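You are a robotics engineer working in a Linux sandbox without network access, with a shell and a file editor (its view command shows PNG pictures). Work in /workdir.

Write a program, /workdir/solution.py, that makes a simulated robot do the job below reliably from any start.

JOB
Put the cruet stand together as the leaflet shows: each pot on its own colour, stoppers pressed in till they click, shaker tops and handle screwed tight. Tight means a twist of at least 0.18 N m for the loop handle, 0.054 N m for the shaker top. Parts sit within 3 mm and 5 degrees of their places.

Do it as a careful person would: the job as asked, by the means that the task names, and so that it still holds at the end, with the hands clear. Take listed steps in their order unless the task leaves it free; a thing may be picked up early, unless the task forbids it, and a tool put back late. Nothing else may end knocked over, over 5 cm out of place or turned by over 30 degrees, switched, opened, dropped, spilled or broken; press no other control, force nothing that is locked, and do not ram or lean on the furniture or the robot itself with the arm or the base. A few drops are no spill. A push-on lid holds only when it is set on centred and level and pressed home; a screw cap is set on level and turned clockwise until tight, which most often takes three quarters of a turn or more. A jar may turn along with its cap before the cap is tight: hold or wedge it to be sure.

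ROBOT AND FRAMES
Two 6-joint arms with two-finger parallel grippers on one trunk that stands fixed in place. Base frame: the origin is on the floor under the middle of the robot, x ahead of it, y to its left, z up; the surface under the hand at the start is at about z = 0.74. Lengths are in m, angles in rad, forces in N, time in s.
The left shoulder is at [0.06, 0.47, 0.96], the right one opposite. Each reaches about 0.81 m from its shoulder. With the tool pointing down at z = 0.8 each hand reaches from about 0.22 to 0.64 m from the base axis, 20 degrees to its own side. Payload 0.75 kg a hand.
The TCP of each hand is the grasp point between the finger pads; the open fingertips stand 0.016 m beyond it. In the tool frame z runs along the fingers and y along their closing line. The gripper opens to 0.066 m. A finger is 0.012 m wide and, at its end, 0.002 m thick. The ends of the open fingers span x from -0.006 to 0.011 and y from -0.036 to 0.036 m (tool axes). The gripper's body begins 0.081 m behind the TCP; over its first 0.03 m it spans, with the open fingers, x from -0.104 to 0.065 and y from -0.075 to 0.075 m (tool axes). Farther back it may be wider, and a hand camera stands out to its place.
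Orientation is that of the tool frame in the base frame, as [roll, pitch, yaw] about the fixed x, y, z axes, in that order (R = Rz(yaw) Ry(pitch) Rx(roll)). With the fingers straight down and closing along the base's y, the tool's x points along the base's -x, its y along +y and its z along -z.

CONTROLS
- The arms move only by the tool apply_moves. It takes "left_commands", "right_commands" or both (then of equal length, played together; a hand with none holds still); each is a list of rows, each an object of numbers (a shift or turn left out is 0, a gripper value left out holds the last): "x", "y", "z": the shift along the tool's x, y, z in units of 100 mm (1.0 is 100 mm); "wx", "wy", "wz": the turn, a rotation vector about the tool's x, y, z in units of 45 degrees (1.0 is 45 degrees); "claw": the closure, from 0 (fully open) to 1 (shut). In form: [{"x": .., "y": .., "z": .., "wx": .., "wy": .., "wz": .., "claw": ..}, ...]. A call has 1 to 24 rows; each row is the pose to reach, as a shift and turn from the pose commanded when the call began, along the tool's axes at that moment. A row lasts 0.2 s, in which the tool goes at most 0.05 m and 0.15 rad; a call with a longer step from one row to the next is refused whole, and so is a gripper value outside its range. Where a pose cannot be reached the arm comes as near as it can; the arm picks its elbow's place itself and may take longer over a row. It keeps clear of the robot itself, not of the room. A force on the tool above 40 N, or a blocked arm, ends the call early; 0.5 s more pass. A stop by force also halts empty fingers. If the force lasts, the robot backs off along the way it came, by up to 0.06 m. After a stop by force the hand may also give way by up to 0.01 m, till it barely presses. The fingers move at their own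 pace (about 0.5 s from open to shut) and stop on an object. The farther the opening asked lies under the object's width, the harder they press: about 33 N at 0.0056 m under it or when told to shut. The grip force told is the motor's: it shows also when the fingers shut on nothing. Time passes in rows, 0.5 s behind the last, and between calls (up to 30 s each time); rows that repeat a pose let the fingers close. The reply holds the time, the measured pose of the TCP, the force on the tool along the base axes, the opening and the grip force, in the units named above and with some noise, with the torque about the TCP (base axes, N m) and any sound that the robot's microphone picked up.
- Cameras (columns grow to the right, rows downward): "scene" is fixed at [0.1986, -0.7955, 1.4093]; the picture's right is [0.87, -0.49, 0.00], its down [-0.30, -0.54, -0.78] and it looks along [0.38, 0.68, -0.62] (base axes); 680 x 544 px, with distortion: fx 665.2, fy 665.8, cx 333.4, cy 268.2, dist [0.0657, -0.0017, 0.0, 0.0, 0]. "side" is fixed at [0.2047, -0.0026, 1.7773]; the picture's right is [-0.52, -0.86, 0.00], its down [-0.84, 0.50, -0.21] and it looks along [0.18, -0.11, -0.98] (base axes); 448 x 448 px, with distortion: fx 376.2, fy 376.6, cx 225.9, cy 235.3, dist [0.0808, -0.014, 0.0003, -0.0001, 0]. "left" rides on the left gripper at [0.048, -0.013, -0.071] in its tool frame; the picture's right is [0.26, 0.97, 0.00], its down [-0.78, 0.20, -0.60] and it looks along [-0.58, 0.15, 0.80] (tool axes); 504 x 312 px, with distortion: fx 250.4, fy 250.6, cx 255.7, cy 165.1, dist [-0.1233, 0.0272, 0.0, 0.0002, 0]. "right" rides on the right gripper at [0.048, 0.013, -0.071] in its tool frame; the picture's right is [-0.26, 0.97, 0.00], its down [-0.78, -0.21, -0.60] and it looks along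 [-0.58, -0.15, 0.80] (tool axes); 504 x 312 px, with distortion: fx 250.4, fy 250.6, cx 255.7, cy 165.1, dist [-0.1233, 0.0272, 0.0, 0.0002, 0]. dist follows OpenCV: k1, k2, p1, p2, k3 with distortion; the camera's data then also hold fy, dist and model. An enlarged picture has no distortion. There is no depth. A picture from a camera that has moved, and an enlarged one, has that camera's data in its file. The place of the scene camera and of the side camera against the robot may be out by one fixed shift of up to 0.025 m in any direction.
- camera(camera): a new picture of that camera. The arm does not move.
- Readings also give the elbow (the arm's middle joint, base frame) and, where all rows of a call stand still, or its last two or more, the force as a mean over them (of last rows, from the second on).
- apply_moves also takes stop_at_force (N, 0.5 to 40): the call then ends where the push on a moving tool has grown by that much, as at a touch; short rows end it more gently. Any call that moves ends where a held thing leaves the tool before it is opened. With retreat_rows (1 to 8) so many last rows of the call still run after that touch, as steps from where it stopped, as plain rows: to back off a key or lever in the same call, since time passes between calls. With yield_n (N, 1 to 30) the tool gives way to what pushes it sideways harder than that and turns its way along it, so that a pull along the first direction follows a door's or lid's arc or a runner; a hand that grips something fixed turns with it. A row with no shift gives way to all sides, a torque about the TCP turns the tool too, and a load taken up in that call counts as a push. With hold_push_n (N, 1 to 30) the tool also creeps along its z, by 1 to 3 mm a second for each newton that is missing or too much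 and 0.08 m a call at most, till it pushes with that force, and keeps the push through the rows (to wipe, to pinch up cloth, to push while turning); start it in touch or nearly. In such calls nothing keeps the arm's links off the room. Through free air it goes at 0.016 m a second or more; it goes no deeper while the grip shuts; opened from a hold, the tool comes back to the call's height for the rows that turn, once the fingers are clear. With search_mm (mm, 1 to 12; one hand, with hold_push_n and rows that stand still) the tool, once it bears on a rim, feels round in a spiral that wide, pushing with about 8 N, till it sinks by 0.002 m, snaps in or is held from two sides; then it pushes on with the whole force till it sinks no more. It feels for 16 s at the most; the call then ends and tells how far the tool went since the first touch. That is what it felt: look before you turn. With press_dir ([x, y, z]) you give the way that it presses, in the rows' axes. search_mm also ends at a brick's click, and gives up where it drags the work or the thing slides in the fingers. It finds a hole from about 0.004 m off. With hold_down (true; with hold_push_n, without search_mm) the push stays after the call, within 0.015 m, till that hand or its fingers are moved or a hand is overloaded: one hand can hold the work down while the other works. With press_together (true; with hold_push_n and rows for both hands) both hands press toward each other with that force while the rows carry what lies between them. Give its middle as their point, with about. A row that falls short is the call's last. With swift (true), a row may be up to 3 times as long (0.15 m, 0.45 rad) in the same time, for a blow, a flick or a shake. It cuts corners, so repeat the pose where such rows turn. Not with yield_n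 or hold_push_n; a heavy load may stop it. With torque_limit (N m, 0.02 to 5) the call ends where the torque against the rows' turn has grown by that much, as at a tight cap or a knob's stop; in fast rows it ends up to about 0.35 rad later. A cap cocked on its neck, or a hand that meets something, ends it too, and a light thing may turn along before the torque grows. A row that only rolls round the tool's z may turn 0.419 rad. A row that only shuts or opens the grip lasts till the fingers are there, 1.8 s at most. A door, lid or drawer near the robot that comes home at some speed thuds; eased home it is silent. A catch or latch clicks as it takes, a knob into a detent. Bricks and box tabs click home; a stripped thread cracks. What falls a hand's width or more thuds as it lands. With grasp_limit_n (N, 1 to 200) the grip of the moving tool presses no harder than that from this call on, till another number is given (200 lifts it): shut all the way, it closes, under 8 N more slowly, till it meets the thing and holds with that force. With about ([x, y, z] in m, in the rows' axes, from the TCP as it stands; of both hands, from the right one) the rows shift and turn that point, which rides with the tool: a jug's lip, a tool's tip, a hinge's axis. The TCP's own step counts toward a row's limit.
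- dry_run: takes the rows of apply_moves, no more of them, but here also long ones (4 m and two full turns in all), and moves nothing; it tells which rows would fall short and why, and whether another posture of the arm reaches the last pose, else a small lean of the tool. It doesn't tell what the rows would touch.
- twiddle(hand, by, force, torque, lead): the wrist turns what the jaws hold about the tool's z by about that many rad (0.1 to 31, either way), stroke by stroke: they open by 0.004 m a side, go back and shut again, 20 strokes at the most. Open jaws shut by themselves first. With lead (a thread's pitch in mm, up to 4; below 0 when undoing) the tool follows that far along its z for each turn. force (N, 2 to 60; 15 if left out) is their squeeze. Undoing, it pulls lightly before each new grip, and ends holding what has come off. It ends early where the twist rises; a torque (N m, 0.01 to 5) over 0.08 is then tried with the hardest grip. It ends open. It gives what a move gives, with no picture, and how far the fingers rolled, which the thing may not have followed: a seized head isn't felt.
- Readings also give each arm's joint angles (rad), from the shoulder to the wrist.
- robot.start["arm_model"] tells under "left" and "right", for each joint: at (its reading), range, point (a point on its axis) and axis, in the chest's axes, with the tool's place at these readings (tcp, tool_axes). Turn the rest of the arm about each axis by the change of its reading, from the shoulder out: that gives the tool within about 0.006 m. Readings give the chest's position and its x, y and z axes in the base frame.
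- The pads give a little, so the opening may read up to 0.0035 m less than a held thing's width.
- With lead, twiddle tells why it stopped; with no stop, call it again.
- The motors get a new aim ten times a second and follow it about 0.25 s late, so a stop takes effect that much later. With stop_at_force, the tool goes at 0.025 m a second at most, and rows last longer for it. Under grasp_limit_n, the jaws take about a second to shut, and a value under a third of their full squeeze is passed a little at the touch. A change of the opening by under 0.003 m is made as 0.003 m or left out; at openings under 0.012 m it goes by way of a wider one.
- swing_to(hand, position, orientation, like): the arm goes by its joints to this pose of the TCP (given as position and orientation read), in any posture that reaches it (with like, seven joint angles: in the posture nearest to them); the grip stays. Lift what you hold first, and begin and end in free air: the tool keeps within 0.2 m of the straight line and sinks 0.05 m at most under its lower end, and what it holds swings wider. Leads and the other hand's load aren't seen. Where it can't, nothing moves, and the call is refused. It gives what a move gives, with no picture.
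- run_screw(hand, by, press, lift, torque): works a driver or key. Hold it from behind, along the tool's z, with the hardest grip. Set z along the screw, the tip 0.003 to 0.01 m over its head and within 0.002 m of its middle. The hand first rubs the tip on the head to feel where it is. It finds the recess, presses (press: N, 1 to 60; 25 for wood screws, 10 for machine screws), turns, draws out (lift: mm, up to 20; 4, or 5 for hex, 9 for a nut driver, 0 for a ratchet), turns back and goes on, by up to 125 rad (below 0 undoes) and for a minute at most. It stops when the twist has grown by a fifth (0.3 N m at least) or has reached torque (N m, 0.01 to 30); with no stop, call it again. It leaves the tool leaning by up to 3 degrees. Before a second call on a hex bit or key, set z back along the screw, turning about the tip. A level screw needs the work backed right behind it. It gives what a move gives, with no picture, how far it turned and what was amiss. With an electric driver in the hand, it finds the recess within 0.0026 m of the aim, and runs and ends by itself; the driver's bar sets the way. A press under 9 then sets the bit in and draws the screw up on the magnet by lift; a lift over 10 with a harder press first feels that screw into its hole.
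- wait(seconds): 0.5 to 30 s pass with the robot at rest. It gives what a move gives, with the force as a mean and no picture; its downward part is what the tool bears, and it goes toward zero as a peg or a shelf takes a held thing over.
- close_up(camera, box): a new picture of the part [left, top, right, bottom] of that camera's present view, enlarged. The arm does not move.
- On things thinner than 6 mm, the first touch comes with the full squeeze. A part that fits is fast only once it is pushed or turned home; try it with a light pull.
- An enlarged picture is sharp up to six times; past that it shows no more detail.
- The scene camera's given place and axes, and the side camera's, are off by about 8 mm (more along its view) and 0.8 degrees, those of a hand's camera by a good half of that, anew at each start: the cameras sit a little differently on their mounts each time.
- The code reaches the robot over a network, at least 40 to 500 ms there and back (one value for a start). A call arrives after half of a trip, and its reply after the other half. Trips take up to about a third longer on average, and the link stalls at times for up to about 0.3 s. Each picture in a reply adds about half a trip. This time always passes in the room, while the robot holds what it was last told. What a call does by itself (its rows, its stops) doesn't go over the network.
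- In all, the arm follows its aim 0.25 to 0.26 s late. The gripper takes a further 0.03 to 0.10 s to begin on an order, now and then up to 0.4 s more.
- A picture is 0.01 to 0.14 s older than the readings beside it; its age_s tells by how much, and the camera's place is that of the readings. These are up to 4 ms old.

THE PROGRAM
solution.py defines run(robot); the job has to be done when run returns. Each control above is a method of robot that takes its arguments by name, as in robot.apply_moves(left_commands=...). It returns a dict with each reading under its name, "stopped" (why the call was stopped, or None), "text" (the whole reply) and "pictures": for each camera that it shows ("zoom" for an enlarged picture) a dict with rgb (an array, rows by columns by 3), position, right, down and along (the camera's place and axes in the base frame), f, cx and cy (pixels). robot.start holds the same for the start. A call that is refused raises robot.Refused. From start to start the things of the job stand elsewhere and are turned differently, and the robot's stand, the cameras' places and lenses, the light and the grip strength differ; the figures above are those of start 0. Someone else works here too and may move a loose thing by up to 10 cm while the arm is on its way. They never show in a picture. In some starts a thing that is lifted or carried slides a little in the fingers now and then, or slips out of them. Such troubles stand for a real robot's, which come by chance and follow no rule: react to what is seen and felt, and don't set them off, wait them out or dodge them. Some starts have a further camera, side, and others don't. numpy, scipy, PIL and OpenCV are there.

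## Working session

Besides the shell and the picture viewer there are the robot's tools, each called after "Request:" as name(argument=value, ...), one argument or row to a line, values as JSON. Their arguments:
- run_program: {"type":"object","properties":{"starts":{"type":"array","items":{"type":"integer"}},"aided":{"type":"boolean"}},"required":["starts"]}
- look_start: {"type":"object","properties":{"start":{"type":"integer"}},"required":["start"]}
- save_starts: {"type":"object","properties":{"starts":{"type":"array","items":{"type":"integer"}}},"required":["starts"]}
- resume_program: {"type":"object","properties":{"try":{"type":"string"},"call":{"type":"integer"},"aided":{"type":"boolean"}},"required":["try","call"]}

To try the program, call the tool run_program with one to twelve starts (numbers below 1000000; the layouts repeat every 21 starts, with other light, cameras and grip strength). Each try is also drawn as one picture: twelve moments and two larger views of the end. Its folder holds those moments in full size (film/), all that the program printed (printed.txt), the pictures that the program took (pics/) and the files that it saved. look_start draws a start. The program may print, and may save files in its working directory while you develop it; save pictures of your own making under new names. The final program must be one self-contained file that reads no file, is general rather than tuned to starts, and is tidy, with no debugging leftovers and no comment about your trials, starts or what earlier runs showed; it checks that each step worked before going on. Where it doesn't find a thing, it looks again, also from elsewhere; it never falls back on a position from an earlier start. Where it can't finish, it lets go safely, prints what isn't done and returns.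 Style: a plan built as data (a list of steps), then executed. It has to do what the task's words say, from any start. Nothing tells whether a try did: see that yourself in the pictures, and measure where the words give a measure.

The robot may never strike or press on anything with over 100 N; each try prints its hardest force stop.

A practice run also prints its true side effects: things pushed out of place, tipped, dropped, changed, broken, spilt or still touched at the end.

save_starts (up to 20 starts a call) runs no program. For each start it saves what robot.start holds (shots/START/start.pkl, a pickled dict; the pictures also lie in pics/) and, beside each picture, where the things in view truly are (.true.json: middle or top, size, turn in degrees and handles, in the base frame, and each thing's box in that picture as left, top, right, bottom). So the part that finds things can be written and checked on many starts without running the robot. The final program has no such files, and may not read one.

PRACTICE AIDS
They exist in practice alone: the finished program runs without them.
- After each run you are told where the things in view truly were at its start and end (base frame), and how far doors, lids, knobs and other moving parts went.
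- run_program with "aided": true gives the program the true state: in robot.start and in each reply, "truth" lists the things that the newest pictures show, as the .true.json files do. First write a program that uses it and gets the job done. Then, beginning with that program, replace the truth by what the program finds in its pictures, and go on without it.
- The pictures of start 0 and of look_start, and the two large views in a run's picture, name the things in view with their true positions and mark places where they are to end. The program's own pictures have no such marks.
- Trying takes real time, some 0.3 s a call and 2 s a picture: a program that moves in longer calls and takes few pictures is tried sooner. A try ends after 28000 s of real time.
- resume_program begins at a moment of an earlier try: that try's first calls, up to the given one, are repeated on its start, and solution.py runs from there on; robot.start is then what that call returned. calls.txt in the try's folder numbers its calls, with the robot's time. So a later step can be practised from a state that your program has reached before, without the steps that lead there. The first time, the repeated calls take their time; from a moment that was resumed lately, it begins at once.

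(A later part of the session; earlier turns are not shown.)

```bash
cd /workdir && cat src/g_hands.py
```

```text
from f_scout import *

# Height at which each kind is gripped and its width there, in mm.
GRIP = {'base': (35, 8), 'collar': (20, 20), 'gallery': (16.5, 21), 'cruet': (100, 22), 'stopper': (25.5, 20),
        'shaker': (47.5, 36), 'top': (9.5, 36), 'crock': (47.5, 36), 'liner': (50, 36), 'lid': (20.5, 14),
        'handle': (80, 13)}
# Height, width and roll of the hand for further grips, good enough to get a thing out of a tight spot.
MAKESHIFTS = {'stopper': ((13, 21, 0), (17.5, 35, 90), (17.5, 35, -90)), 'handle': ((55, 15, 0), (LOOP_HEIGHT, 50, 0))}
# Sideways offsets at which a part is offered to its place, in rounds with a fresh look before each.
PROBES = [np.array([(0, 0, 0)] + [around(i, radius) for i in range(first, 6, 2)]) * MM
          for radius in (2.2, 3.5) for first in (0, 1)]
FINGERTIPS = 0.016
GOOD = 0.72
Grasp = collections.namedtuple('Grasp', 'arm tool point width')


def grip_point(thing):
    return GRIP[thing.kind][0] * MM * EZ


def seen(thing, support):
    """Whether a fit can be believed; the outline of a small thing more easily finds some edges by chance."""
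    return support > (0.3 if thing.shape.radius > 0.06 else 0.42)


class Grasps:
    """The tool poses in which a kind can be gripped, in its own frame, by way and by azimuth round its axis."""

    def __init__(self, kind):
        tilts = np.arange(-170, 181, 10)
        ways = [(*GRIP[kind], 0, tilt, depth, True) for tilt in tilts for depth in (7, 3.5)]
        if kind in LYING:
            level_with = [tilt for tilt in tilts if 45 < abs(tilt) < 135]
            ways += [(*grip, tilt, depth, False) for grip in ((*GRIP[kind], 0), *MAKESHIFTS[kind])
                     for tilt in ([90] if grip[2] else level_with) for depth in (5, -1)]
        heights, widths, rolls, tilts, depths, self.final = (np.array(column) for column in zip(*ways))
        self.points, self.widths = heights[:, None] * MM * EZ, widths * MM
        self.tools = (tool_pose(self.points[:, None], AZIMUTHS, tilts[:, None] * DEG, rolls[:, None] * DEG)
                      @ pose((-1.2 * MM, 0, -FINGERTIPS) + depths[:, None, None] * MM * EZ))
        self.usable = np.array([room(carry(tools, hand_skin(width + 2 * MM)[0]), 0, SHAPES[kind].solids, 2 * MM) > -0.5 * MM
                                for tools, width in zip(self.tools, self.widths)])
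        # Grips that are shallow, slanted, or leave the camera looking along the table, are less exact.
        self.awkward = ((7 - depths) / 4 + (tilts / 70) ** 2 + np.clip((np.abs(tilts + 35) - 40) / 25, 0, 1.7) ** 2)[:, None]
        self.awkward += 1.0 * ~self.final[:, None]


GRASPS = {kind: Grasps(kind) for kind in GRIP}


def graspable(tools):
    return (tools[..., 2, 2] < 0.05) & (np.abs(tools[..., 2, 1]) < 0.2)


def cheapest(cost):
    return np.unravel_index(cost.argmin(), cost.shape)


def apart(A, B, shape):
    """How far any part of the shape moves between two poses."""
    return np.linalg.norm(carry(A, shape.core) - carry(B, shape.core), axis=-1).max()


def settled(T, shape):
    """T, or the pose at rest on the table if that is as good as the same."""
    flat = level(T, shape)
    return flat if apart(flat, T, shape) < 2.5 * MM else T


def toward(T, other, distance):
    return pose(distance * unit((other - T)[:3, 3])) @ T


class Hands(Scout):
    """Picking things up and putting them down."""

    def handling(self, thing, T, opening, rise=0.03):
        """What it costs each arm to have its fingers round the thing at T, by way and azimuth."""
        grasps = GRASPS[thing.kind]
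        tools, space = T @ grasps.tools, self.space(thing)
        cost = np.full((2,) + grasps.usable.shape, np.inf)
        for width in set(grasps.widths):
            usable = grasps.usable & graspable(tools) & (grasps.widths == width)[:, None]
            for k, arm in enumerate(self.arms):
                cost[k][usable] = burden(arm, tools[usable], width + opening, space, rise)
        return cost

    def choose(self, thing, cost):
        grasps, (side, way, azimuth) = GRASPS[thing.kind], cheapest(cost)
        thing.stuck = np.isinf(cost.min())
        if thing.stuck:
            raise Trouble('no hand can take the %s and move it as it has to be moved' % thing.name)
        return Grasp(self.arms[side], grasps.tools[way, azimuth], grasps.points[way], grasps.widths[way])

    def stops(self, thing, near, keep_out=()):
        """For each way that the thing can rest, poses on free parts of the table, the nearest ones first."""
        rests = sorted(thing.shape.rests(), key=lambda rest: abs(lean(rest) - lean(thing.pose)))
        for rest in [rest for rest in rests if lies(rest) or thing.kind not in LYING]:
            x, y, _ = np.abs(carry(rest, thing.shape.points)).T
            radius = y.max() if lies(rest) else np.hypot(x, y).max()
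            turns = np.arange(8) * np.pi / 4 if lies(rest) else np.array([heading(thing.pose[:3, 0])])
            places, chosen = self.table(radius), []
            frames = pose(places[:, None], turns[:, None] * EZ)
            posts = carry(frames, block(np.linspace(-1e3, 1e3, 4) * (x.max() - radius), (0,), (5, 25)))
            free = room(posts, radius, np.vstack([self.solids(thing), *keep_out]), radius + 0.05)
            free[outside(self.field, posts).max(-1) > -radius] = 0
            cost = np.where(free.max(1) > 0.012, np.linalg.norm(places - near, axis=1) - 3 * free.max(1), np.inf)
            while len(chosen) < 8 and np.isfinite(cost).any():
                chosen.append(cost.argmin())
                cost[np.linalg.norm(places - places[chosen[-1]], axis=1) < 0.055] = np.inf
            yield frames[chosen][free[chosen] > 0.012] @ rest

    def plan(self, thing, goal, keep_out=()):
        """The first leg of the cheapest way to the goal: its grasp, and the stop on the table, if any.

        With no goal, the thing only has to get out of the way."""
        grasps = GRASPS[thing.kind]

        def leg(picks, puts, keyed=False):
            return picks + (puts if keyed else puts.min(2, keepdims=True)) + grasps.awkward

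        start = self.handling(thing, thing.pose, 0.008)
        if goal is None:
            end, best, near = np.zeros(start.shape), start + np.inf, thing.middle
        else:
            end, near = self.handling(thing, goal, 0.006, thing.entry + 0.02), (0.38, 0.3 * goal[1, 3], TABLE)
            end[:, ~grasps.final] = np.inf
            best = np.minimum(leg(start, end) + 1.5 * (thing.kind == 'gallery'), leg(start, end, True))
        log('plan', thing.name, 'direct %.1f' % best.min(), 'pick %.1f put %.1f' % (start.min(), end.min()))
        stop = None
        if best.min() > 6.5 and np.isfinite(start).any() and np.isfinite(end).any():
            for stops in self.stops(thing, near, keep_out):
                for T in stops:
                    there = self.handling(thing, T, 0.012)
                    cost = leg(start, there, thing.kind == 'handle') + 3.5 + min(leg(there, end).min(), 20 + 5 * lean(T))
                    if cost.min() < best.min():
                        best, stop = cost, T
                if best.min() < 15:
                    break
            log('  staged %.1f' % best.min(), stop is not None and stop[:3, 3])
        return self.choose(thing, best), stop

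    def match(self, view, thing, poses, doubt, reach):
        """The thing's best fit in a picture, within reach of one of these poses; the first one is the likeliest."""
        others, fits = self.others(view.arm, thing), []
        for shape in guises(thing):
            for T in [poses[0]] + [T for _, T in slide(view, shape, poses, doubt, reach, others)[:4]]:
                rough = Fit(view, shape, T, doubt, others, reach=2.5 * MM)
                fits.append(Fit(view, shape, rough.pose, doubt, others, T, MM))
                fits[-1].shape = shape  # dev
        fullest = max(fit.share for fit in fits) + 0.01
        return max(fits, key=lambda fit: fit.support * (fit.share / fullest) ** 0.5)

    def measure(self, arm, thing, shifts, turns):
        """Fit a thing in a close picture, looking farther afield if it is not just where it should be."""
        view, middle, T = self.photo(arm, thing.skin, 0.01), pose(thing.middle), thing.pose
        doubt = leeway(T, middle, shifts, turns)
        fit = self.match(view, thing, [T], doubt, 6 * MM)
        if fit.support < GOOD:
            yaws = np.zeros(1) if thing.shape.round and not lies(T) else np.arange(-18, 19, 3) * DEG
            far = self.match(view, thing, [T, *(middle @ spin(EZ, yaws) @ np.linalg.inv(middle) @ T)], doubt, 0.018)
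            log('    far %.2f after %.2f' % (far.support, fit.support))
            if far.support > fit.support + 0.08:
                fit = far
        self.note(view, thing, fit.pose, fit.shape, prior=T, how='measure', sup=fit.support, share=fit.share, args=(shifts, turns))  # dev
        log('measure', thing.name, 'sup %.2f share %.2f' % (fit.support, fit.share), 'P' * fit.shape.shiny, (carry(fit.pose, thing.shape.middle[None])[0] - thing.middle) * 1e3, gap_between(thing.pose, fit.pose)[3:] / DEG)
        return fit

    def review(self, arm, point, *skip):
        """Make sure that the loose things in sight round this point are still where they were."""
        view = self.wide(arm)
        seen = []  # dev
        for thing in self.standing(*skip):
            if not thing.fitted and np.linalg.norm(thing.middle - point) < 0.13 + thing.shape.radius:
                doubt = leeway(thing.pose, pose(thing.middle), (3, 3, 1), (1, 1, 3))
                if view.clear(view.project(thing.skin)).mean() > 0.6:
                    fit = self.match(view, thing, [thing.pose], doubt, 5 * MM)
                    seen.append('%s %.2f/%.1f' % (thing.name, fit.support, fit.share))  # dev
                    if fit.share > 0.6 and fit.support < 0.17:
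                        self.note(view, thing, fit.pose, fit.shape); log('review', *seen)  # dev
                        raise Lost(thing)
        log('review', *seen)

    def backed_off(self, arm, tool, thing):
        """The tool drawn back along its fingers, or more steeply where something stands behind it."""
        ways = np.array([length * unit(steep * EZ - tool[:3, 2]) for steep, length in
                         ((0, 0.06), (0, 0.042), (0.5, 0.06), (0.5, 0.042), (0, 0.025), (2, 0.06), (9, 0.03))])
        tools = pose(ways[:, None] * np.array([0.4, 0.7, 1])[:, None]) @ tool
        skin, keep = hand_skin(arm.gap)
        free = room(carry(tools, skin), keep, self.solids(thing)).min(1) > -MM
        return tools[np.append((free & (ease(arm.solve(tools[:, 2])) > -0.03))[:-1], True).argmax(), 2]

    def take(self, thing, grasp):
        """Look at the thing from close by and shut the fingers on it; returns whether that grasp was still open."""
        def opening():
            gaps = grasp.width + np.array([16, 12, 8]) * MM
            costs = np.array([burden(arm, (thing.pose @ grasp.tool)[None], gap, self.space(thing))[0] for gap in gaps])
            return gaps[(costs + (0, 0.5, 1.2)).argmin()] if np.isfinite(costs).any() else None

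        arm, lying, expected = grasp.arm, lies(thing.pose), thing.pose
        self.attempt = expected @ grasp.tool
        self.make_way(arm)
        arm.jaws(opening() or grasp.width + 0.008)
        self.go(arm, arm.solve(self.backed_off(arm, self.attempt, thing)))
        fit = self.measure(arm, thing, (3, 3, 1 if lying else 0.7), (2, 2, 6) if lying else (0.3, 0.3, 2))
        if not seen(thing, fit.support):
            raise Lost(thing)
        thing.pose = settled(fit.pose, thing.shape)
        self.review(arm, thing.middle, thing)
        gap, tool = opening(), thing.pose @ grasp.tool @ pose(-arm.pads)
        if gap is None or apart(expected, thing.pose, thing.shape) > 0.012:
            log('  grasp closed')
            return False
        if abs(gap - arm.gap) > 3 * MM:
            arm.jaws(gap)
        near = toward(tool, self.backed_off(arm, tool, thing), 0.016)
        arm.line(near)
        miss = arm.settle(near, 0.01 * EZ, 2 * MM, 2)
        if np.linalg.norm(miss) < 6 * MM:
            arm.line(tool, step=0.01)
            miss = (tool - arm.tool)[:3, 3]
        if np.linalg.norm(miss) < 6 * MM:
            miss = arm.settle(tool, 0.01 * EZ, 1.2 * MM, 2)
        if np.linalg.norm(miss) > 4 * MM:
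            log('miss', miss * 1e3, arm.force)
            arm.line(self.backed_off(arm, arm.tool, thing))
            raise Trouble('the fingers do not get round the %s' % thing.name)
        arm.jaws(0)
        hold = np.linalg.inv(arm.tool) @ thing.pose
        point = carry(hold, grasp.point[None])[0]
        log('take', thing.name, arm.side, 'miss', miss * 1e3, 'gap %.1f of %.0f' % (arm.gap * 1e3, gap * 1e3), 'at', point * 1e3, 'tilt %.0f' % (180 - lean(grasp.tool) / DEG), 'q', (arm.q / DEG).round(), arm.force)
        if not -4.5 * MM < arm.gap - grasp.width < 2 * MM:
            arm.jaws(gap)
            arm.line(self.backed_off(arm, arm.tool, thing))
            raise Lost(thing)
        # The pads centre the thing between them and lay its axis along their faces, or square to them.
        axis = hold[:3, 2]
        laid = unit(axis * ((1, 0, 1) if abs(axis[1]) < 0.7 else EY))
        arm.hold = pose(point * (1, 0, 1) + arm.pads, np.cross(axis, laid)) @ pose(-point) @ hold
        arm.load, arm.grasp, arm.source = thing, grasp, thing.pose
        return True

    def in_hand(self, arm):
        """See how the held thing sits between the fingers; it may have slid or swung."""
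        thing = arm.load
        view = self.photo(arm, carry(arm.tool @ arm.hold, thing.shape.skin), 8 * MM)
        T, pinch = view.tool @ arm.hold, view.tool @ pose(carry(arm.hold, arm.grasp.point[None])[0])
        doubt = leeway(T, pinch, (1.5, 1.2, 1.5), (0.8, 2, 0.8)) + leeway(T, T, 0, (0, 0, 3))
        fit = self.match(view, thing, [T], doubt, 4 * MM)
        log('in_hand', thing.name, 'sup %.2f share %.2f' % (fit.support, fit.share), (fit.pose - T)[:3, 3] * 1e3, gap_between(T, fit.pose)[3:] / DEG)
        if fit.support < GOOD:
            swings = pinch @ spin(EY, np.arange(-32, 33, 4) * DEG) @ np.linalg.inv(pinch) @ T
            shifts = pose(np.array([0, 4, 8, 12])[:, None, None] * MM * unit(pinch[:3, 3] - view.eye))
            slid = self.match(view, thing, [T, *(shifts @ swings).reshape(-1, 4, 4)], doubt, 0.014)
            log('    slid', 'sup %.2f share %.2f' % (slid.support, slid.share), (slid.pose - T)[:3, 3] * 1e3, gap_between(T, slid.pose)[3:] / DEG)
            if slid.support > fit.support + 0.06:
                fit = slid
        self.note(view, thing, fit.pose, fit.shape, prior=T, how='in_hand', sup=fit.support, share=fit.share)  # dev
        if seen(thing, fit.support):
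            arm.hold = np.linalg.inv(view.tool) @ fit.pose
            arm.biases += [carry(arm.hold, arm.grasp.point[None])[0, 1]] * int(fit.support > 0.6)
        thing.pose = view.tool @ arm.hold

    def turned(self, arm, seat, entry=0):
        """The seat, turned about its own axis as suits the way the thing is held; None where no turn does."""
        thing = arm.load
        angles = AZIMUTHS[::18] if thing.kind == 'handle' and lies(seat) else AZIMUTHS
        seats = seat @ spin(EZ, angles)
        tools = seats @ np.linalg.inv(arm.hold)
        cost = burden(arm, tools, arm.grasp.width + 0.006, self.space(), entry + 0.02)
        cost += 30 * ~graspable(tools)
        if thing.kind == 'gallery':
            cost += 1.5 * (angles > 0) + 0.3 * np.abs(wrap(angles))
        return seats[cost.argmin()] if np.isfinite(cost).any() else None

    def go_over(self, arm, tool):
        qs = arm.solve(raised(tool, np.array([0.05, 0.035, 0.02])))
        self.go(arm, qs[np.append(ease(qs[:-1]) > -0.05, True).argmax()])

    def hover(self, arm, seat, entry=0):
        """Bring the held thing over the seat and look at it; returns the turn with which it is to be set down."""
        for _ in range(3):
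            hold, T = arm.hold, self.turned(arm, seat, entry)
            if T is None:
                raise Trouble('the %s cannot be set down the way it is held' % arm.load.name)
            self.attempt = T @ np.linalg.inv(hold)
            self.go_over(arm, raised(self.attempt, entry))
            self.in_hand(arm)
            if apart(hold, arm.hold, arm.load.shape) < 5 * MM:
                break
        return np.linalg.inv(seat) @ T

    def set_down(self, arm, stop):
        thing = arm.load
        stop = stop @ self.hover(arm, stop)
        goal = stop @ np.linalg.inv(arm.hold)
        arm.line(raised(goal, 0.007))
        arm.line(raised(goal, -0.003), step=0.004)
        T = arm.tool @ arm.hold
        fit = self.let_go(arm, raised(T, (stop - T)[2, 3]))
        if not seen(thing, fit.support):
            raise Lost(thing)
        thing.pose = settled(fit.pose, thing.shape)

    def let_go(self, arm, T):
        """Open the fingers on the thing at T, draw back, and fit it where it has stayed."""
        thing, arm.load = arm.load, None
        thing.pose = T
        arm.relax()
        arm.jaws(arm.grasp.width + 0.008)
        back = self.backed_off(arm, arm.tool, thing)
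        arm.line(toward(arm.tool, back, 0.012), step=0.006)
        arm.line(back)
        return self.measure(arm, thing, (3, 3, 1.5), (2, 2, 6))

    def fetch(self, thing, goal, keep_out=()):
        """Get the thing into a hand that can bring it to goal, by way of the table if need be."""
        for _ in range(6):
            grasp, stop = self.plan(thing, goal, keep_out)
            if self.take(thing, grasp):
                grasp.arm.lift(0.02, 0.01)
                if stop is not None:
                    self.set_down(grasp.arm, stop)
                if stop is None or goal is None:
                    return grasp.arm
        raise Trouble('the %s cannot be brought to its place' % thing.name)

    def put_away(self, arm):
        """Set the held thing back where it was taken from, or else on a free part of the table."""
        thing = arm.load
        thing.pose = arm.source
        back = [arm.source] if thing.middle[2] < TABLE + thing.shape.middle[2] + 0.01 else []
        for stops in [back, *self.stops(thing, arm.tool[:3, 3])]:
            for stop in stops:
                if self.turned(arm, stop) is not None:
                    return self.set_down(arm, stop)
        raise Trouble('there is no place to put the %s down' % thing.name)

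    def sight(self, arm, guide):
        """Take a fresh look at what the held thing is to go into, if enough of it shows."""
        own = guide.kind not in ('base', 'gallery')
        fit = self.measure(arm, guide, (1.5, 1.5, 0.7), (1.2, 1.2, 1) if own else (0.3, 0.3, 2))
        if fit.share < (0.25 if own else 0.14):
            return
        if not seen(guide, fit.support):
            raise Lost(guide)
        T = plumb(fit.pose, grip_point(guide), guide.pose[2, 3])
        if not own:
            shift = (T - self.base.pose)[:3, 3] * (1, 1, 0)
            self.shift_stand(pose(shift if np.linalg.norm(shift) > 3 * MM else shift / 2) @ self.base.pose)
        guide.pose = T

    def insert(self, arm):
        """Lower the held thing into its place, feeling for the way in; returns its seat and how far it is above."""
        thing = arm.load
        bite = min(thing.entry, 0.008)
        for probes in PROBES:
            turn = self.hover(arm, thing.seat, thing.entry)
            self.sight(arm, thing.guide)
            for probe in probes:
                aim, foot = pose(probe) @ thing.mouth @ turn @ np.linalg.inv(arm.hold), arm.hold[:3, 3]
                arm.line(raised(aim, 0.012))
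                arm.settle(raised(aim, 0.01), foot, 1.5 * MM, 2)
                arm.lift((aim - arm.tool)[2, 3] + 0.004, 0.004)
                arm.settle(raised(aim, 0.003), foot, 1 * MM)
                aim = raised(arm.tool, (aim - arm.tool)[2, 3])
                log('probe', probe * 1e3, 'from', (arm.tool @ arm.hold - thing.mouth)[:3, 3] * 1e3)
                entered = self.lower(arm, raised(aim, -bite), 0.4 * bite, (3,)) < max(0.6 * bite, 2.4 * MM)
                log('  at', (arm.tool @ arm.hold - thing.mouth)[:3, 3] * 1e3, arm.force)
                if entered:
                    shift = (arm.tool @ arm.hold - thing.mouth)[:3, 3] * (-0.5, -0.5, 0)
                    left = self.lower(arm, pose(shift) @ raised(aim, -thing.entry), 2.5 * MM, (8, 11, 14))
                    log('  down', (arm.tool @ arm.hold - thing.seat)[:3, 3] * 1e3, arm.force)
                    if left < 0.008:
                        return thing.seat @ turn, left
                arm.relax()
                arm.line(raised(aim, 0.006), step=0.008)
                if entered:
                    break
        raise Lost(thing.guide)

    def lower(self, arm, goal, within, pushes):
        """Go down to goal, never aiming far below the tool, and push it home; returns how far it stays above."""
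        left = (arm.tool - goal)[2, 3]
        while left > 0.012:
            stopped = arm.line(raised(goal, left - 0.011), step=0.008, pressed=True)
            before, left = left, (arm.tool - goal)[2, 3]
            if stopped or before - left < 2.5 * MM:
                return left
        arm.line(raised(goal, -1.5 * MM), step=0.004, pressed=True)
        for newtons in pushes:
            if within < (arm.tool - goal)[2, 3] < 0.009:
                arm.press(goal, newtons)
                log('    push', newtons, (arm.tool - goal)[:3, 3] * 1e3, arm.force)
        return (arm.tool - goal)[2, 3]
```

```bash
cd /workdir && cat src/h_job.py
```

```text
from g_hands import *

# ------------------------------------------------------------------- the job

POTS = ('oil cruet', 'vinegar cruet', 'sauce cruet', 'salt shaker', 'pepper shaker', 'crock')
# What each part sits on, what guides it in, the height of its foot there and the length of its way in, in mm.
SEATS = {'collar': ('base', 'base', 12, 62), 'gallery': ('base', 'base', 42, 32),
         **{name: ('base', 'gallery', 12, 37.5) for name in POTS},
         **{sort + ' stopper': (sort + ' cruet', sort + ' cruet', 98, 10) for sort in ('oil', 'vinegar', 'sauce')},
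         'first top': ('salt shaker', 'salt shaker', 58, 3), 'second top': ('pepper shaker', 'pepper shaker', 58, 3),
         'liner': ('crock', 'crock', 10, 42), 'lid': ('liner', 'liner', 44.6, 6.4), 'handle': ('base', 'base', 68, 6)}
# The TCP's height over the part's foot when it is tight and when it is just set on, the shut and the open gap,
# how far the part sinks and in how many turns, the push on it, the twist that is asked for, and over how many
# steps of the wrist that twist has to show.
Thread = collections.namedtuple('Thread', 'heights width gap sink turns push twist steps')
THREADS = {'top': Thread((21 * MM, 17 * MM), 34.5 * MM, 44 * MM, 5.4 * MM, 1.5, 14, 0.054, 7),
           'handle': Thread((147 * MM, 147 * MM), 7 * MM, OPEN, 6 * MM, 4, 6, 0.18, 1)}
WRIST_STEP = 15 * DEG
BASE_RADIUS = 0.0855
TRIES = 7

PLAN = [('find', 'base'), ('station', 'base'),
        ('fit', 'collar'),
        ('fit', 'gallery'), ('align', 'gallery'),
        ('fit', 'oil cruet'), ('fit', 'vinegar cruet'), ('fit', 'sauce cruet'),
        ('fit', 'oil stopper'), ('click', 'oil stopper'),
        ('fit', 'vinegar stopper'), ('click', 'vinegar stopper'),
        ('fit', 'sauce stopper'), ('click', 'sauce stopper'),
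        ('fit', 'salt shaker'), ('fit', 'pepper shaker'),
        ('fit', 'first top'), ('screw', 'first top'), ('fit', 'second top'), ('screw', 'second top'),
        ('fit', 'crock'), ('fit', 'liner'), ('fit', 'lid'),
        ('fit', 'handle'), ('screw', 'handle')]


def lane_gap(start, ends, points):
    """How near the points come to the base's rim as it slides from start to each of the ends."""
    way, points = (ends - start)[:, None, :2], (points - start)[:, :2]
    share = np.clip((points * way).sum(-1) / ((way * way).sum(-1) + 1e-9), 0, 1)
    return np.linalg.norm(points - share[..., None] * way, axis=2).min(1) - BASE_RADIUS


class Job(Hands):
    """The steps of the plan. Each one does nothing where its work is done, and raises Trouble where it fails."""

    def __init__(self, robot):
        super().__init__(robot)
        self.surveyed = False
        for name, (host, guide, height, entry) in SEATS.items():
            thing = self.things[name]
            well = around(WELLS.index(thing.colour)) if name in POTS else 0
            thing.host, thing.guide = self.things[host], self.things[guide]
            thing.socket, thing.entry = (well + height * EZ) * MM, entry * MM

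    def find(self, base):
        if not self.surveyed:
            self.survey()
            self.surveyed = True

    def station(self, base):
        """Slide the base to where an upright hand reaches all that has to be screwed."""
        for _ in range(4):
            start = base.pose[:3, 3]
            if self.things['collar'].fitted or self.reach(start[None], [0])[0] > 0.2:
                return
            goal, blockers = self.berth()
            lane = [rod(1000 * point, 1000 * point + 200 * EZ, 1000 * BASE_RADIUS + 5)
                    for point in np.linspace(start, goal, 10)]
            for thing in blockers:
                self.fetch(thing, None, lane)
            self.drag(goal)
        raise Trouble('the base does not come within reach')

    def reach(self, places, turns):
        """How easily an upright hand gets over the shakers and the handle, with the base at each of the places."""
        points = [self.things[name].socket + 0.11 * EZ for name in ('salt shaker', 'pepper shaker')] + [0.23 * EZ]
        points = carry(pose(places[:, None], (heading(self.base.pose[:3, 0]) + np.array(turns))[:, None] * EZ), np.array(points))
        eases = [ease(arm.solve(tool_pose(points, heading(points - arm.shoulder)))) for arm in self.arms]
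        return np.max(eases, 0).min((1, 2))

    def berth(self):
        """The best place for the base, and the things that stand in the way there."""
        start, places = self.base.pose[:3, 3], self.table(0.08)
        farther = np.max([np.linalg.norm((places - arm.shoulder)[:, :2], axis=1) for arm in self.arms], 0)
        cost = (3 * np.linalg.norm(places - start, axis=1) + 12 * np.maximum(farther - 0.62, 0)
                + 400 * np.maximum(0.32 - self.reach(places, (-0.4, 0, 0.4)), 0))
        blocked = {}
        for thing in self.standing(self.base):
            gap = lane_gap(start, places, thing.skin)
            blocked[thing] = gap < min(0.012, lane_gap(start, start[None], thing.skin)[0] - MM)
            bother = {'rest': np.inf, 'gallery': 3, 'handle': 2}.get(thing.kind, 1.2) + 100 * thing.stuck
            cost += np.where(blocked[thing], bother, 0.5 * np.exp(-np.abs(gap) / 0.015))
        if not np.isfinite(cost).any():
            raise Trouble('there is no room for the base')
        best = cost.argmin()
        log('berth', start, places[best], 'cost %.1f' % cost[best], [thing.name for thing in blocked if blocked[thing][best]])
        return places[best], [thing for thing in blocked if blocked[thing][best]]

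    def drag(self, goal):
        """Pull the base along the table by its post; it is too heavy to be lifted."""
        base = self.base
        shifts = pose(np.linspace(0, 1, 5)[:, None] * (goal - base.pose[:3, 3]))
        cost = np.max([self.handling(base, shift @ base.pose, 0.012) for shift in shifts], 0)
        grasp = self.choose(base, cost + 3 * GRASPS['base'].awkward)
        log('drag cost %.1f' % cost.min())
        arm = grasp.arm
        if self.take(base, grasp):
            aim = end = pose((goal - base.pose[:3, 3]) * (1, 1, 0) + 3 * MM * EZ) @ arm.tool
            for attempt in range(3):
                stopped = arm.line(aim, step=0.008, pressed=attempt > 0)
                short = (end - arm.tool)[:3, 3] * (1, 1, 0)
                log('  drag', (end - arm.tool)[:3, 3] * 1e3, arm.force, arm.gap * 1e3)
                if stopped or not 4 * MM < np.linalg.norm(short) < 0.02:
                    break
                aim = pose(short) @ aim
            self.free_base(arm)

    def free_base(self, arm):
        base, arm.load = self.base, None
        base.pose = level(arm.tool @ arm.hold, base.shape)
        arm.relax()
        arm.jaws(0.024)
        arm.line(self.backed_off(arm, arm.tool, base))
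        self.find_base()

    def fit(self, thing):
        """Put a part into its place, and see that it sits there."""
        if thing.fitted:
            return
        arm = self.fetch(thing, thing.seat)
        snaps = arm.snaps
        seat, left = self.insert(arm)
        fit = self.let_go(arm, seat)
        thing.fast = thing.kind == 'stopper' and arm.snaps > snaps
        T = fit.pose if seen(thing, fit.support) else seat
        if not (thing.fast or left < 3.5 * MM and seen(thing, fit.support) and self.sits(thing, T)):
            T, support = self.inspect(thing, (0, 6 * MM))
            if not seen(thing, support + 0.1):
                raise Lost(thing)
            if not self.sits(thing, T):
                thing.pose = T
                raise Trouble('the %s does not sit in its place' % thing.name)
        thing.pose, thing.fitted = plumb(T, grip_point(thing), seat[2, 3]), True

    def sits(self, thing, T):
        off = (T - thing.seat)[:3, 3]
        log('sits', thing.name, off * 1e3, '%.1f' % (lean(T) / DEG))
        return np.linalg.norm(off[:2]) < 4.5 * MM and abs(off[2] - 0.7 * MM) < 3 * MM and lean(T) < 4.5 * DEG

    def align(self, gallery):
        """Turn the gallery on the post till its rings stand over their wells."""
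        if any(self.things[name].fitted for name in POTS):
            return
        for _ in range(6):
            angle = gap_between(gallery.pose, gallery.seat)[5]
            log('align', angle / DEG)
            if abs(angle) < 1.5 * DEG:
                return
            start = self.handling(gallery, gallery.pose, 0.012) + 3 * GRASPS['gallery'].awkward
            for share in (1, 0.5, 0.25):
                turns = spin(EZ, np.linspace(0, share * angle, 5)[1:])
                cost = start + np.max([self.handling(gallery, gallery.pose @ turn, 0.006) for turn in turns], 0)
                if cost.min() < 8:
                    break
            grasp = self.choose(gallery, cost)
            arm, goal = grasp.arm, gallery.pose @ turns[-1]
            if self.take(gallery, grasp):
                angle = gap_between(gallery.pose, goal)[5]
                turns = spin(EZ, np.linspace(0, angle, int(abs(angle) / 0.1) + 2)[1:])
                arm.follow(arm.solve(gallery.pose @ turns @ np.linalg.inv(gallery.pose) @ arm.tool), 0.01)
                fit = self.let_go(arm, gallery.pose @ spin(EZ, gap_between(gallery.pose, arm.tool @ arm.hold)[5]))
                if not seen(gallery, fit.support):
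                    raise Lost(gallery)
                gallery.pose = plumb(fit.pose, grip_point(gallery), gallery.seat[2, 3])
        raise Trouble('the gallery does not line up with the wells')

    def click(self, stopper):
        """Press a stopper home with the shut fingertips, harder and harder till it is heard to snap in."""
        if stopper.fast:
            return
        if self.failures:
            stopper.pose = plumb(self.inspect(stopper)[0], grip_point(stopper), stopper.pose[2, 3])
        tilts = np.arange(-30, 31, 10)[:, None] * DEG
        crown = stopper.pose[:3, 3] + 2 * stopper.shape.middle
        tools = tool_pose(crown, AZIMUTHS, tilts) @ pose((-2 * MM, 0, -FINGERTIPS))
        cost = np.array([burden(arm, tools, 0, self.space(stopper)) + (tilts / 0.2) ** 2 for arm in self.arms])
        if not np.isfinite(cost).any():
            raise Trouble('no hand gets over the %s' % stopper.name)
        side, way, azimuth = cheapest(cost)
        arm, goal = self.arms[side], tools[way, azimuth]
        self.attempt = goal
        self.make_way(arm)
        arm.jaws(0)
        self.go(arm, arm.solve(raised(goal, 0.025)))
        snaps = arm.snaps
        arm.line(raised(goal, 0.008))
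        arm.settle(raised(goal, 0.005), FINGERTIPS * EZ, 1.2 * MM, 2)
        arm.line(raised(goal, -0.002), step=0.004)
        for newtons in range(8, 50, 5):
            stopped = arm.press(goal, newtons)
            log('  press', newtons, gap_between(goal, arm.tool) / np.repeat([MM, DEG], 3), arm.force)
            if arm.snaps > snaps or stopped or np.linalg.norm((goal - arm.tool)[:3, 3]) > 8 * MM:
                break
        arm.relax()
        arm.line(raised(goal, 0.03))
        stopper.fast = arm.snaps > snaps
        if not stopper.fast:
            raise Trouble('the %s has not clicked' % stopper.name)

    def sweep(self, thing, point):
        """The arm, and the longest run of its joint angles, in which the open hand can turn round the thing."""
        tools, runs = tool_pose(point, np.arange(72) * 5 * DEG), []
        for arm in self.arms:
            qs = arm.solve(tools)
            free = np.isfinite(burden(arm, tools, THREADS[thing.kind].gap + 2 * MM, self.space(thing), 0.015))
            order = qs[:, 5].argsort()
            labels, count = ndimage.label((free & (np.abs(qs[:, 5]) < 2.6))[order])
            runs += [(arm, qs[order][labels == k + 1]) for k in range(count)]
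        if not any(len(qs) > 6 for _, qs in runs):
            raise Trouble('no hand has room to turn the %s' % thing.name)
        return max(runs, key=lambda run: len(run[1]) + 10 * min(ease(run[1]).max(), 0.4))

    def screw(self, thing):
        """Turn a part clockwise, stroke by stroke, till the wrist feels the twist and the part is seen to be down."""
        if thing.fast:
            return
        thread = THREADS[thing.kind]
        bottom = thing.seat[2, 3] - thread.sink
        arm, qs = self.sweep(thing, np.append(thing.pose[:2, 3], bottom + thread.heights[0]))
        centre, (low, high) = arm.place(qs[0] * (1, 1, 1, 1, 1, 0)), qs[[0, -1], 5]
        log('sweep', arm.side, qs[0] / DEG, high / DEG)
        self.make_way(arm)
        arm.jaws(thread.gap)
        self.go_over(arm, arm.place(qs[0]))
        idle, twists = arm.idle_twist(), []
        for _ in range(int((thread.turns + 3) * 2 * np.pi / min(high - low, np.pi))):
            start, foot = low, thing.pose[2, 3]
            if thing.kind == 'handle':
                start += (heading(centre[:3, 1]) - heading(thing.pose[:3, 0]) - low) % np.pi
            height = foot + np.interp(foot - bottom, (0, thread.sink), thread.heights)
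            goal = raised(centre, height - centre[2, 3]) @ spin(EZ, start)
            arm.roll(start - arm.q[5], 0.4)
            if not twists:
                arm.line(raised(goal, 0.018))
                arm.settle(raised(goal, 0.018), 0.01 * EZ, 1.5 * MM, 2)
            arm.line(goal, step=0.008)
            arm.settle(goal, 0.01 * EZ, 1.2 * MM)
            tight = self.stroke(arm, thing, high, idle, twists)
            foot -= (arm.q[5] - start) / (2 * np.pi) * thread.sink / thread.turns
            thing.pose = pose((*thing.pose[:2, 3], max(foot, bottom)), heading(arm.tool[:3, 1]) * EZ)
            if tight:
                break
        arm.lift(0.03)
        thing.pose = plumb(thing.pose, np.zeros(3), bottom)
        T, support = self.inspect(thing, (0, thread.sink))
        if not seen(thing, support + 0.1):
            raise Lost(thing)
        thing.pose = plumb(T, grip_point(thing), np.clip(T[2, 3], bottom, bottom + thread.sink))
        thing.fast = tight and T[2, 3] - bottom < 0.6 * thread.sink
        if not thing.fast:
            raise Trouble('the %s is not screwed tight' % thing.name)

    def stroke(self, arm, thing, end, idle, twists):
        """Grip, bear down and turn the wrist to end; returns whether the part has become tight."""
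        thread, goal, tight, push = THREADS[thing.kind], arm.tool, False, 0
        arm.jaws(0)
        gripped = abs(arm.gap - thread.width) < 3.5 * MM
        while gripped and arm.force[2] < thread.push - 2 and push < thread.push + 6:
            push += min(thread.push - arm.force[2], 8)
            arm.press(goal, push)
        first = len(twists); log('stroke gap %.1f push %.1f' % (arm.gap * 1e3, push), (arm.tool - goal)[:3, 3] * 1e3, arm.force)  # dev
        while gripped and not tight and arm.q[5] < end - 4 * DEG:
            gripped = not arm.roll(min(end - arm.q[5], WRIST_STEP), 0.1)
            twists.append(arm.twist - idle)
            tight = len(twists) >= thread.steps and np.mean(twists[-thread.steps:]) > 1.6 * thread.twist
        log('   idle %.2f' % idle, np.array(twists[first:]), (arm.tool - goal)[:3, 3] * 1e3, arm.force, 'gap %.1f' % (arm.gap * 1e3))
        arm.relax()
        arm.jaws(thread.gap)
        if not gripped:
            arm.lift(0.03)
            raise Lost(thing)
        return tight

    def recover(self, trouble):
        """Get the hands free, and find again what has gone astray."""
        for arm in self.arms:
            arm.relax()
            if arm.load is self.base:
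                self.free_base(arm)
            elif arm.load and arm.load.fitted:
                self.let_go(arm, arm.load.pose)
            elif arm.load:
                arm.jaws(0)
                self.put_away(arm)
            else:
                arm.jaws(arm.gap + 0.006)
        if isinstance(trouble, Lost):
            self.relocate(trouble.thing)

    def relocate(self, thing):
        """Find the stand anew if the thing is part of it; any other thing is marked as missing."""
        if thing is self.base or thing.fitted:
            self.find_base()
        if thing.fitted:
            T, support = self.inspect(thing)
            if seen(thing, support):
                thing.pose = plumb(T, grip_point(thing), thing.pose[2, 3])
        elif thing is not self.base:
            self.clue, thing.pose = thing.middle, None

    def carry_out(self, plan):
        """Work through the steps, going back over the earlier ones after each trouble; returns what is left, and why."""
        reached, trouble = 0, None
        while self.failures < TRIES:
            try:
                if trouble:
                    self.recover(trouble)
                if self.surveyed and self.missing():
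                    self.search([self.clue], fallen=True)
                for index, (action, name) in enumerate(plan):
                    if index > reached:
                        reached, self.failures, self.shunned = index, 0, []
                        log('==', action, name); self.checkpoint()  # dev
                    getattr(self, action)(self.things[name])
                return [], None
            except (Trouble, self.robot.Refused) as error:
                log('TROUBLE', repr(error))
                trouble, self.failures = error, self.failures + 1
                self.shunned.append(self.attempt)
        return plan[reached:], trouble

    def checkpoint(self): pass  # dev

    def withdraw(self):
        """Put down what is held, and bring both hands clear."""
        for action in (self.recover, *[lambda _, arm=arm: self.park(arm) for arm in self.arms]):
            try:
                action(None)
            except (Trouble, self.robot.Refused) as error:
                print('While withdrawing:', error)


def run(robot):
    job = Job(robot)
    left, trouble = job.carry_out(PLAN)
    job.withdraw()
    if left:
        print('Stopped, because %s. Not done: %s.' % (trouble, ', '.join('%s %s' % step for step in left)))
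    else:
        print('The cruet stand is put together.')
```

```bash
cd /workdir && cat src/e_plan.py src/f_bench.py
```

```text
from d_view import *


# ------------------------------------------------------------------ planning

class Thing:
    """A part of the kit or of its surroundings; pose is None while it is not known where it is."""

    def __init__(self, name, kind, colour):
        self.name, self.kind, self.colour, self.shape = name, kind, colour, SHAPES[kind]
        self.pose = None
        self.doubtful = self.stuck = self.fitted = self.fast = False
        self.host = self.guide = self.socket = self.entry = None

    @property
    def seat(self):
        """Where the thing belongs on its host."""
        return self.host.pose @ pose(self.socket)

    @property
    def mouth(self):
        """Where the thing is when, on its way down, it first meets its guide."""
        return self.guide.pose @ pose((*self.socket[:2], self.entry + (self.seat - self.guide.pose)[2, 3]))

    @property
    def middle(self):
        return carry(self.pose, self.shape.middle[None])[0]

    @property
    def skin(self):
        return carry(self.pose, self.shape.skin)


def block(xs, ys, zs):
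    return np.stack(np.meshgrid(xs, ys, zs), -1).reshape(-1, 3) * MM


BODY_SKIN = np.vstack([block((-19, 19), np.linspace(-75, 75, 9), (-76, -110)),
                       block((0,), np.linspace(-66, 66, 8), (-76,)),
                       block((38, 62), (-22, 0, 22), (-68, -100)),
                       block((-104, -83, -62, -41), (-24, 0, 24), (-81,)),
                       block((-104,), (-24, 24), (-105, -130)),
                       block((-40, 40), (-40, 40), (-135, -170, -210))])
TRUNK = rod((0, 0, 0), (0, 0, 1500), 150)


def hand_skin(gap):
    """Points on the gripper, and the distance that each is to keep."""
    finger = FINGER_SKIN + (0, gap / 2, 0)
    points = np.vstack([finger, finger * (1, -1, 1), BODY_SKIN])
    return points, np.interp(points[:, 2], (-0.1, -0.06, 0.01), (0.008, 0.002, 0))


def solids_of(shape, T):
    return np.hstack([carry(T, shape.solids[:, :3]), shape.solids[:, 3:6] @ T[:3, :3].T, shape.solids[:, 6:]])


def room(points, keep, solids, horizon=0.04):
    """For each set of points (sets x points x 3), how far it stays from the solids, up to horizon."""
    flat = points.reshape(-1, 3)
    free = np.full(len(flat), horizon)
    for start, axis, (r0, z0, dr, dz) in zip(solids[:, :3], solids[:, 3:6], solids[:, 6:]):
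        middle, extent = start + axis * (z0 + dz / 2), np.abs(axis) * dz / 2 + max(r0, r0 + dr) + horizon
        near = np.flatnonzero(np.abs(flat[:, 0] - middle[0]) < extent[0])
        near = near[(np.abs(flat[near, 1:] - middle[1:]) < extent[1:]).all(1)]
        if len(near):
            away = flat[near] - middle
            z = away @ axis
            side = np.sqrt(np.abs((away * away).sum(1) - z * z)) - r0 - dr * np.clip(z / dz + 0.5, 0, 1)
            end = np.abs(z) - dz / 2
            distance = np.where((side > 0) & (end > 0), np.hypot(side, end), np.maximum(side, end))
            free[near] = np.minimum(free[near], distance)
    return (free.reshape(points.shape[:-1]) - keep).min(-1)


def ease(q):
    """How far the joints are from their limits, from a stretched elbow and from a straight wrist."""
    limits = np.minimum(q - JOINT_LOW, JOINT_HIGH - q).min(-1)
    return np.minimum(limits, np.minimum(q[..., 2] - 0.45, q[..., 4] - 0.2))


class Space:
    """What a hand keeps clear of: solids, a ground that rises where nothing is known, and poses that have failed."""

    def __init__(self, solids, ground, shunned):
        self.solids, self.ground, self.shunned = solids, ground, shunned

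    def headroom(self, points, keep):
        return (points[..., 2] - self.ground(points) - keep).min(-1)


def burden(arm, tools, gap, space, rise=0.03):
    """Cost of standing at each of these tool poses; infinite where the arm cannot or the hand would touch."""
    q = arm.solve(tools)
    margin = np.minimum(ease(q), ease(arm.solve(raised(tools, rise))))
    cost = np.full(margin.shape, np.inf)
    able = margin > 0
    skin, keep = hand_skin(gap)
    able[able] = space.headroom(carry(tools[able], skin), 2 * keep) > 0.8 * MM
    clearance = room(carry(tools[able], skin), keep, space.solids, 0.025)
    cost[able] = np.where(clearance > 0, 3 * np.exp(-margin[able] / 0.15) + 3 * np.exp(-np.abs(clearance) / 0.003)
                          + 0.05 * q[able][..., 3] ** 2 + 0.02 * q[able][..., 5] ** 2, np.inf)
    for failed in space.shunned if able.any() else ():
        cost[able] += 5 * np.exp(-((gap_between(failed, tools[able]) / np.repeat([0.03, 0.6], 3)) ** 2).sum(-1))
    return cost


def route(arm, goal, space, load=np.zeros((0, 3))):
    """Joint angles that lead from where the arm is to goal, up, over and down again."""
    skin, keep = hand_skin(arm.gap)
    skin, keep = np.vstack([skin, load]), np.r_[keep, np.zeros(len(load))]

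    def clearance(points):
        return np.minimum(room(points, keep, space.solids), space.headroom(points, keep))

    def ladder(q):
        rungs = [q]
        for above in arm.solve(raised(arm.place(q), np.arange(1, 6) * 0.028)):
            if ease(above) < -0.05 or np.abs(above - rungs[-1]).max() > 0.5:
                break
            rungs.append(above)
        return rungs + [rungs[-1] - (0, 0.1 * k, 0, 0, 0, 0) for k in range(1, 8)]

    up, down = ladder(arm.q), ladder(goal)
    for i, j in sorted(np.ndindex(len(up), len(down)), key=lambda pair: sum(pair) + 0.2 * abs(pair[0] - pair[1])):
        ends = carry(arm.place([up[i], down[j]]), skin)
        length = max(np.linalg.norm(ends[1] - ends[0], axis=1).max(), 0.15 * np.abs(up[i] - down[j]).max())
        if ends[..., 2].min() < TABLE + min(0.115, 0.6 * length) or clearance(ends).min() <= 0:
            continue
        share = np.linspace(0, 1, int(length / 0.012) + 3)
        wanted = np.minimum(0.022, (clearance(ends) + 0.5 * length * np.stack([share, 1 - share], 1)).min(1) - 2 * MM)
        if (clearance(carry(arm.place(up[i] + share[:, None] * (down[j] - up[i])), skin)) > wanted).all():
            return np.array(up[1:i + 1] + down[j::-1])
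    raise Trouble('there is no free way for the %s arm' % arm.side)
from e_plan import *

KIT = (('base', 'base', 'metal'), ('collar', 'collar', 'metal'), ('gallery', 'gallery', 'metal'),
       ('oil cruet', 'cruet', 'green'), ('vinegar cruet', 'cruet', 'brown'), ('sauce cruet', 'cruet', 'red'),
       ('oil stopper', 'stopper', 'green'), ('vinegar stopper', 'stopper', 'brown'),
       ('sauce stopper', 'stopper', 'red'), ('salt shaker', 'shaker', 'white'), ('pepper shaker', 'shaker', 'black'),
       ('first top', 'top', 'metal'), ('second top', 'top', 'metal'), ('crock', 'crock', 'yellow'),
       ('liner', 'liner', 'blue'), ('lid', 'lid', 'yellow'), ('handle', 'handle', 'metal'), ('rest', 'rest', 'wood'))
PARKED = (0.25, -15, 1.08, 0, 0)
OPEN = 0.066
# How far the robot's own plinth reaches ahead, and how high it stands over the table.
PLINTH = (0.195, 0.1)


def station(arm, distance, azimuth, height, tilt, roll):
    """Joint angles for a tool pose given around the shoulder, in degrees and mirrored for the left arm."""
    mirror = 1 if arm.side == 'right' else -1
    azimuth = mirror * azimuth * DEG
    point = SHOULDER[arm.side] * (1, 1, 0) + (distance * np.cos(azimuth), distance * np.sin(azimuth), height)
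    return arm.solve(tool_pose(point, azimuth, tilt * DEG, mirror * roll * DEG))


def hull_of(points):
    """The sides of an outline round the points: outward normals, and how far out each side lies."""
    normals = spin(EZ, np.arange(24) * np.pi / 12)[:, :2, 0]
    return normals, (points @ normals.T).max(0)


def outside(hull, points):
    return (points[..., :2] @ hull[0].T - hull[1]).max(-1)


class Bench:
    """The arms, what is known of the things on the table, and the ways to look at them."""

    def __init__(self, robot):
        self.robot = robot
        self.arms = [Arm(robot, side) for side in SHOULDER]
        self.things = {name: Thing(name, kind, colour) for name, kind, colour in KIT}
        self.base = self.things['base']
        self.dice, self.failures, self.attempt, self.shunned = np.random.default_rng(0), 0, np.eye(4), []
        self.forget()

    def forget(self):
        self.rig, self.field, self.court, self.back = Rig(self.arms), None, None, 0.8
        for thing in self.things.values():
            thing.pose = None
        for arm in self.arms:
            arm.errors = np.zeros(15)

    def missing(self):
        return [thing for thing in self.things.values() if thing.pose is None]

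    def standing(self, *skip):
        held = [arm.load for arm in self.arms]
        return [t for t in self.things.values() if t.pose is not None and t not in skip and t not in held]

    def solids(self, *skip):
        return np.vstack([TRUNK] + [solids_of(t.shape, t.pose) for t in self.standing(*skip)])

    def space(self, *skip):
        return Space(self.solids(*skip), self.ground, self.shunned)

    def fence(self):
        """Take the patch that the kit is spread over as the only part of the table that is known to be clear."""
        points = np.vstack([thing.skin[:, :2] for thing in self.standing()])
        self.field = hull_of(np.array([thing.middle[:2] for thing in self.standing()]))
        self.court, self.back = hull_of(np.vstack([points, points * (0, 1)])), points[:, 0].max()

    def table(self, radius):
        """Places on the table where a disc of this radius lies within the patch."""
        places = block(np.arange(250, 750, 12), np.arange(-700, 700, 12), (1000 * TABLE,))
        return places[outside(self.field, places) < -radius]

    def ground(self, points):
        beyond = 0.13 if self.court is None else outside(self.court, points)
        unknown = max([0] + [2 * thing.shape.middle[2] + 0.005 for thing in self.missing() if thing.kind != 'handle'])
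        walls = np.clip(2.5 * (points[..., 0] - self.back - 0.03), 0, 0.35) + PLINTH[1] * (points[..., 0] < PLINTH[0])
        return TABLE + np.maximum(np.clip(1.2 * (beyond - 0.03), unknown, 0.15), walls)

    def others(self, arm, *skip):
        shown = [(t.shape, t.pose) for t in self.standing(*skip)]
        return shown + ([(arm.load.shape, arm.tool @ arm.hold)] if arm and arm.load and arm.load not in skip else [])

    def way(self, arm, goal):
        return route(arm, goal, self.space(), carry(arm.hold, arm.load.shape.skin) if arm.load else np.zeros((0, 3)))

    def go(self, arm, goal):
        stopped = arm.follow(self.way(arm, goal))
        if stopped or np.linalg.norm((arm.tool - arm.place(goal))[:3, 3]) > 0.015:
            raise Trouble('the %s arm was held up on its way' % arm.side)

    def park(self, arm):
        goal = station(arm, *PARKED)
        if np.abs(goal - arm.q).max() > 0.15:
            self.go(arm, goal)

    def make_way(self, arm):
        for other in self.arms:
            if other is not arm:
                self.park(other)

    def note(self, view, thing, T, shape, **more):  # dev
        self.robot.note('fit', name=thing.name, pose=T, errors=view.arm.errors.copy(), q=view.reading, gap=view.gap, side=view.arm.side, others=[(t.kind, t.pose) for t in self.standing(thing)], shiny=shape.shiny, pic=view.number, told=view.arm.told_mount, **more)  # dev

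    def wide(self, arm):
        arm.call('wait', seconds=0.5)
        return View(self.robot.camera(camera=arm.side)['pictures'][arm.side], arm)

    def zoom(self, arm, box):
        return View(self.robot.close_up(camera=arm.side, box=[int(edge) for edge in box])['pictures']['zoom'], arm)

    def photo(self, arm, points, border=0.0):
        """An enlarged picture that takes in these points."""
        arm.call('wait', seconds=0.5)
        lens = View(arm.first_picture, arm, arm.reading)
        uv, pad = lens.project(points), border / lens.pixel(points.mean(0)) + 3
        low, high = np.clip(uv.min(0) - pad, 0, lens.size), np.clip(uv.max(0) + pad, 0, lens.size)
        half = np.maximum((high - low) / 2, 24)
        middle = np.clip((low + high) / 2, half, lens.size - half)
        return self.zoom(arm, np.round(np.r_[middle - half, middle + half]))

    def viewpoints(self, arm, point, distance, count=1500):
        """Joint angles from which the camera has the point in free sight, and what each costs."""
        draw = self.dice.uniform
        tools = tool_pose(np.zeros((count, 3)), heading(point - arm.shoulder) + draw(-1.3, 1.3, count),
                          draw(0, 1, count) ** 2, draw(-np.pi, np.pi, count))
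        sight = arm.mount[:3, :3] @ unit((0, -0.26, 1))
        aim = arm.mount[:3, 3] + sight * draw(0.9, 1.15, (count, 1)) * distance
        tools[:, :3, 3] = point - np.einsum('nij,nj->ni', tools[:, :3, :3], aim)
        tools = tools[(tools[:, :3, :3] @ sight)[:, 2] < -0.55]
        cost = burden(arm, raised(tools, -0.02), arm.gap + 0.02, self.space(), 0.02)
        return arm.solve(tools[np.isfinite(cost)]), cost[np.isfinite(cost)]
```

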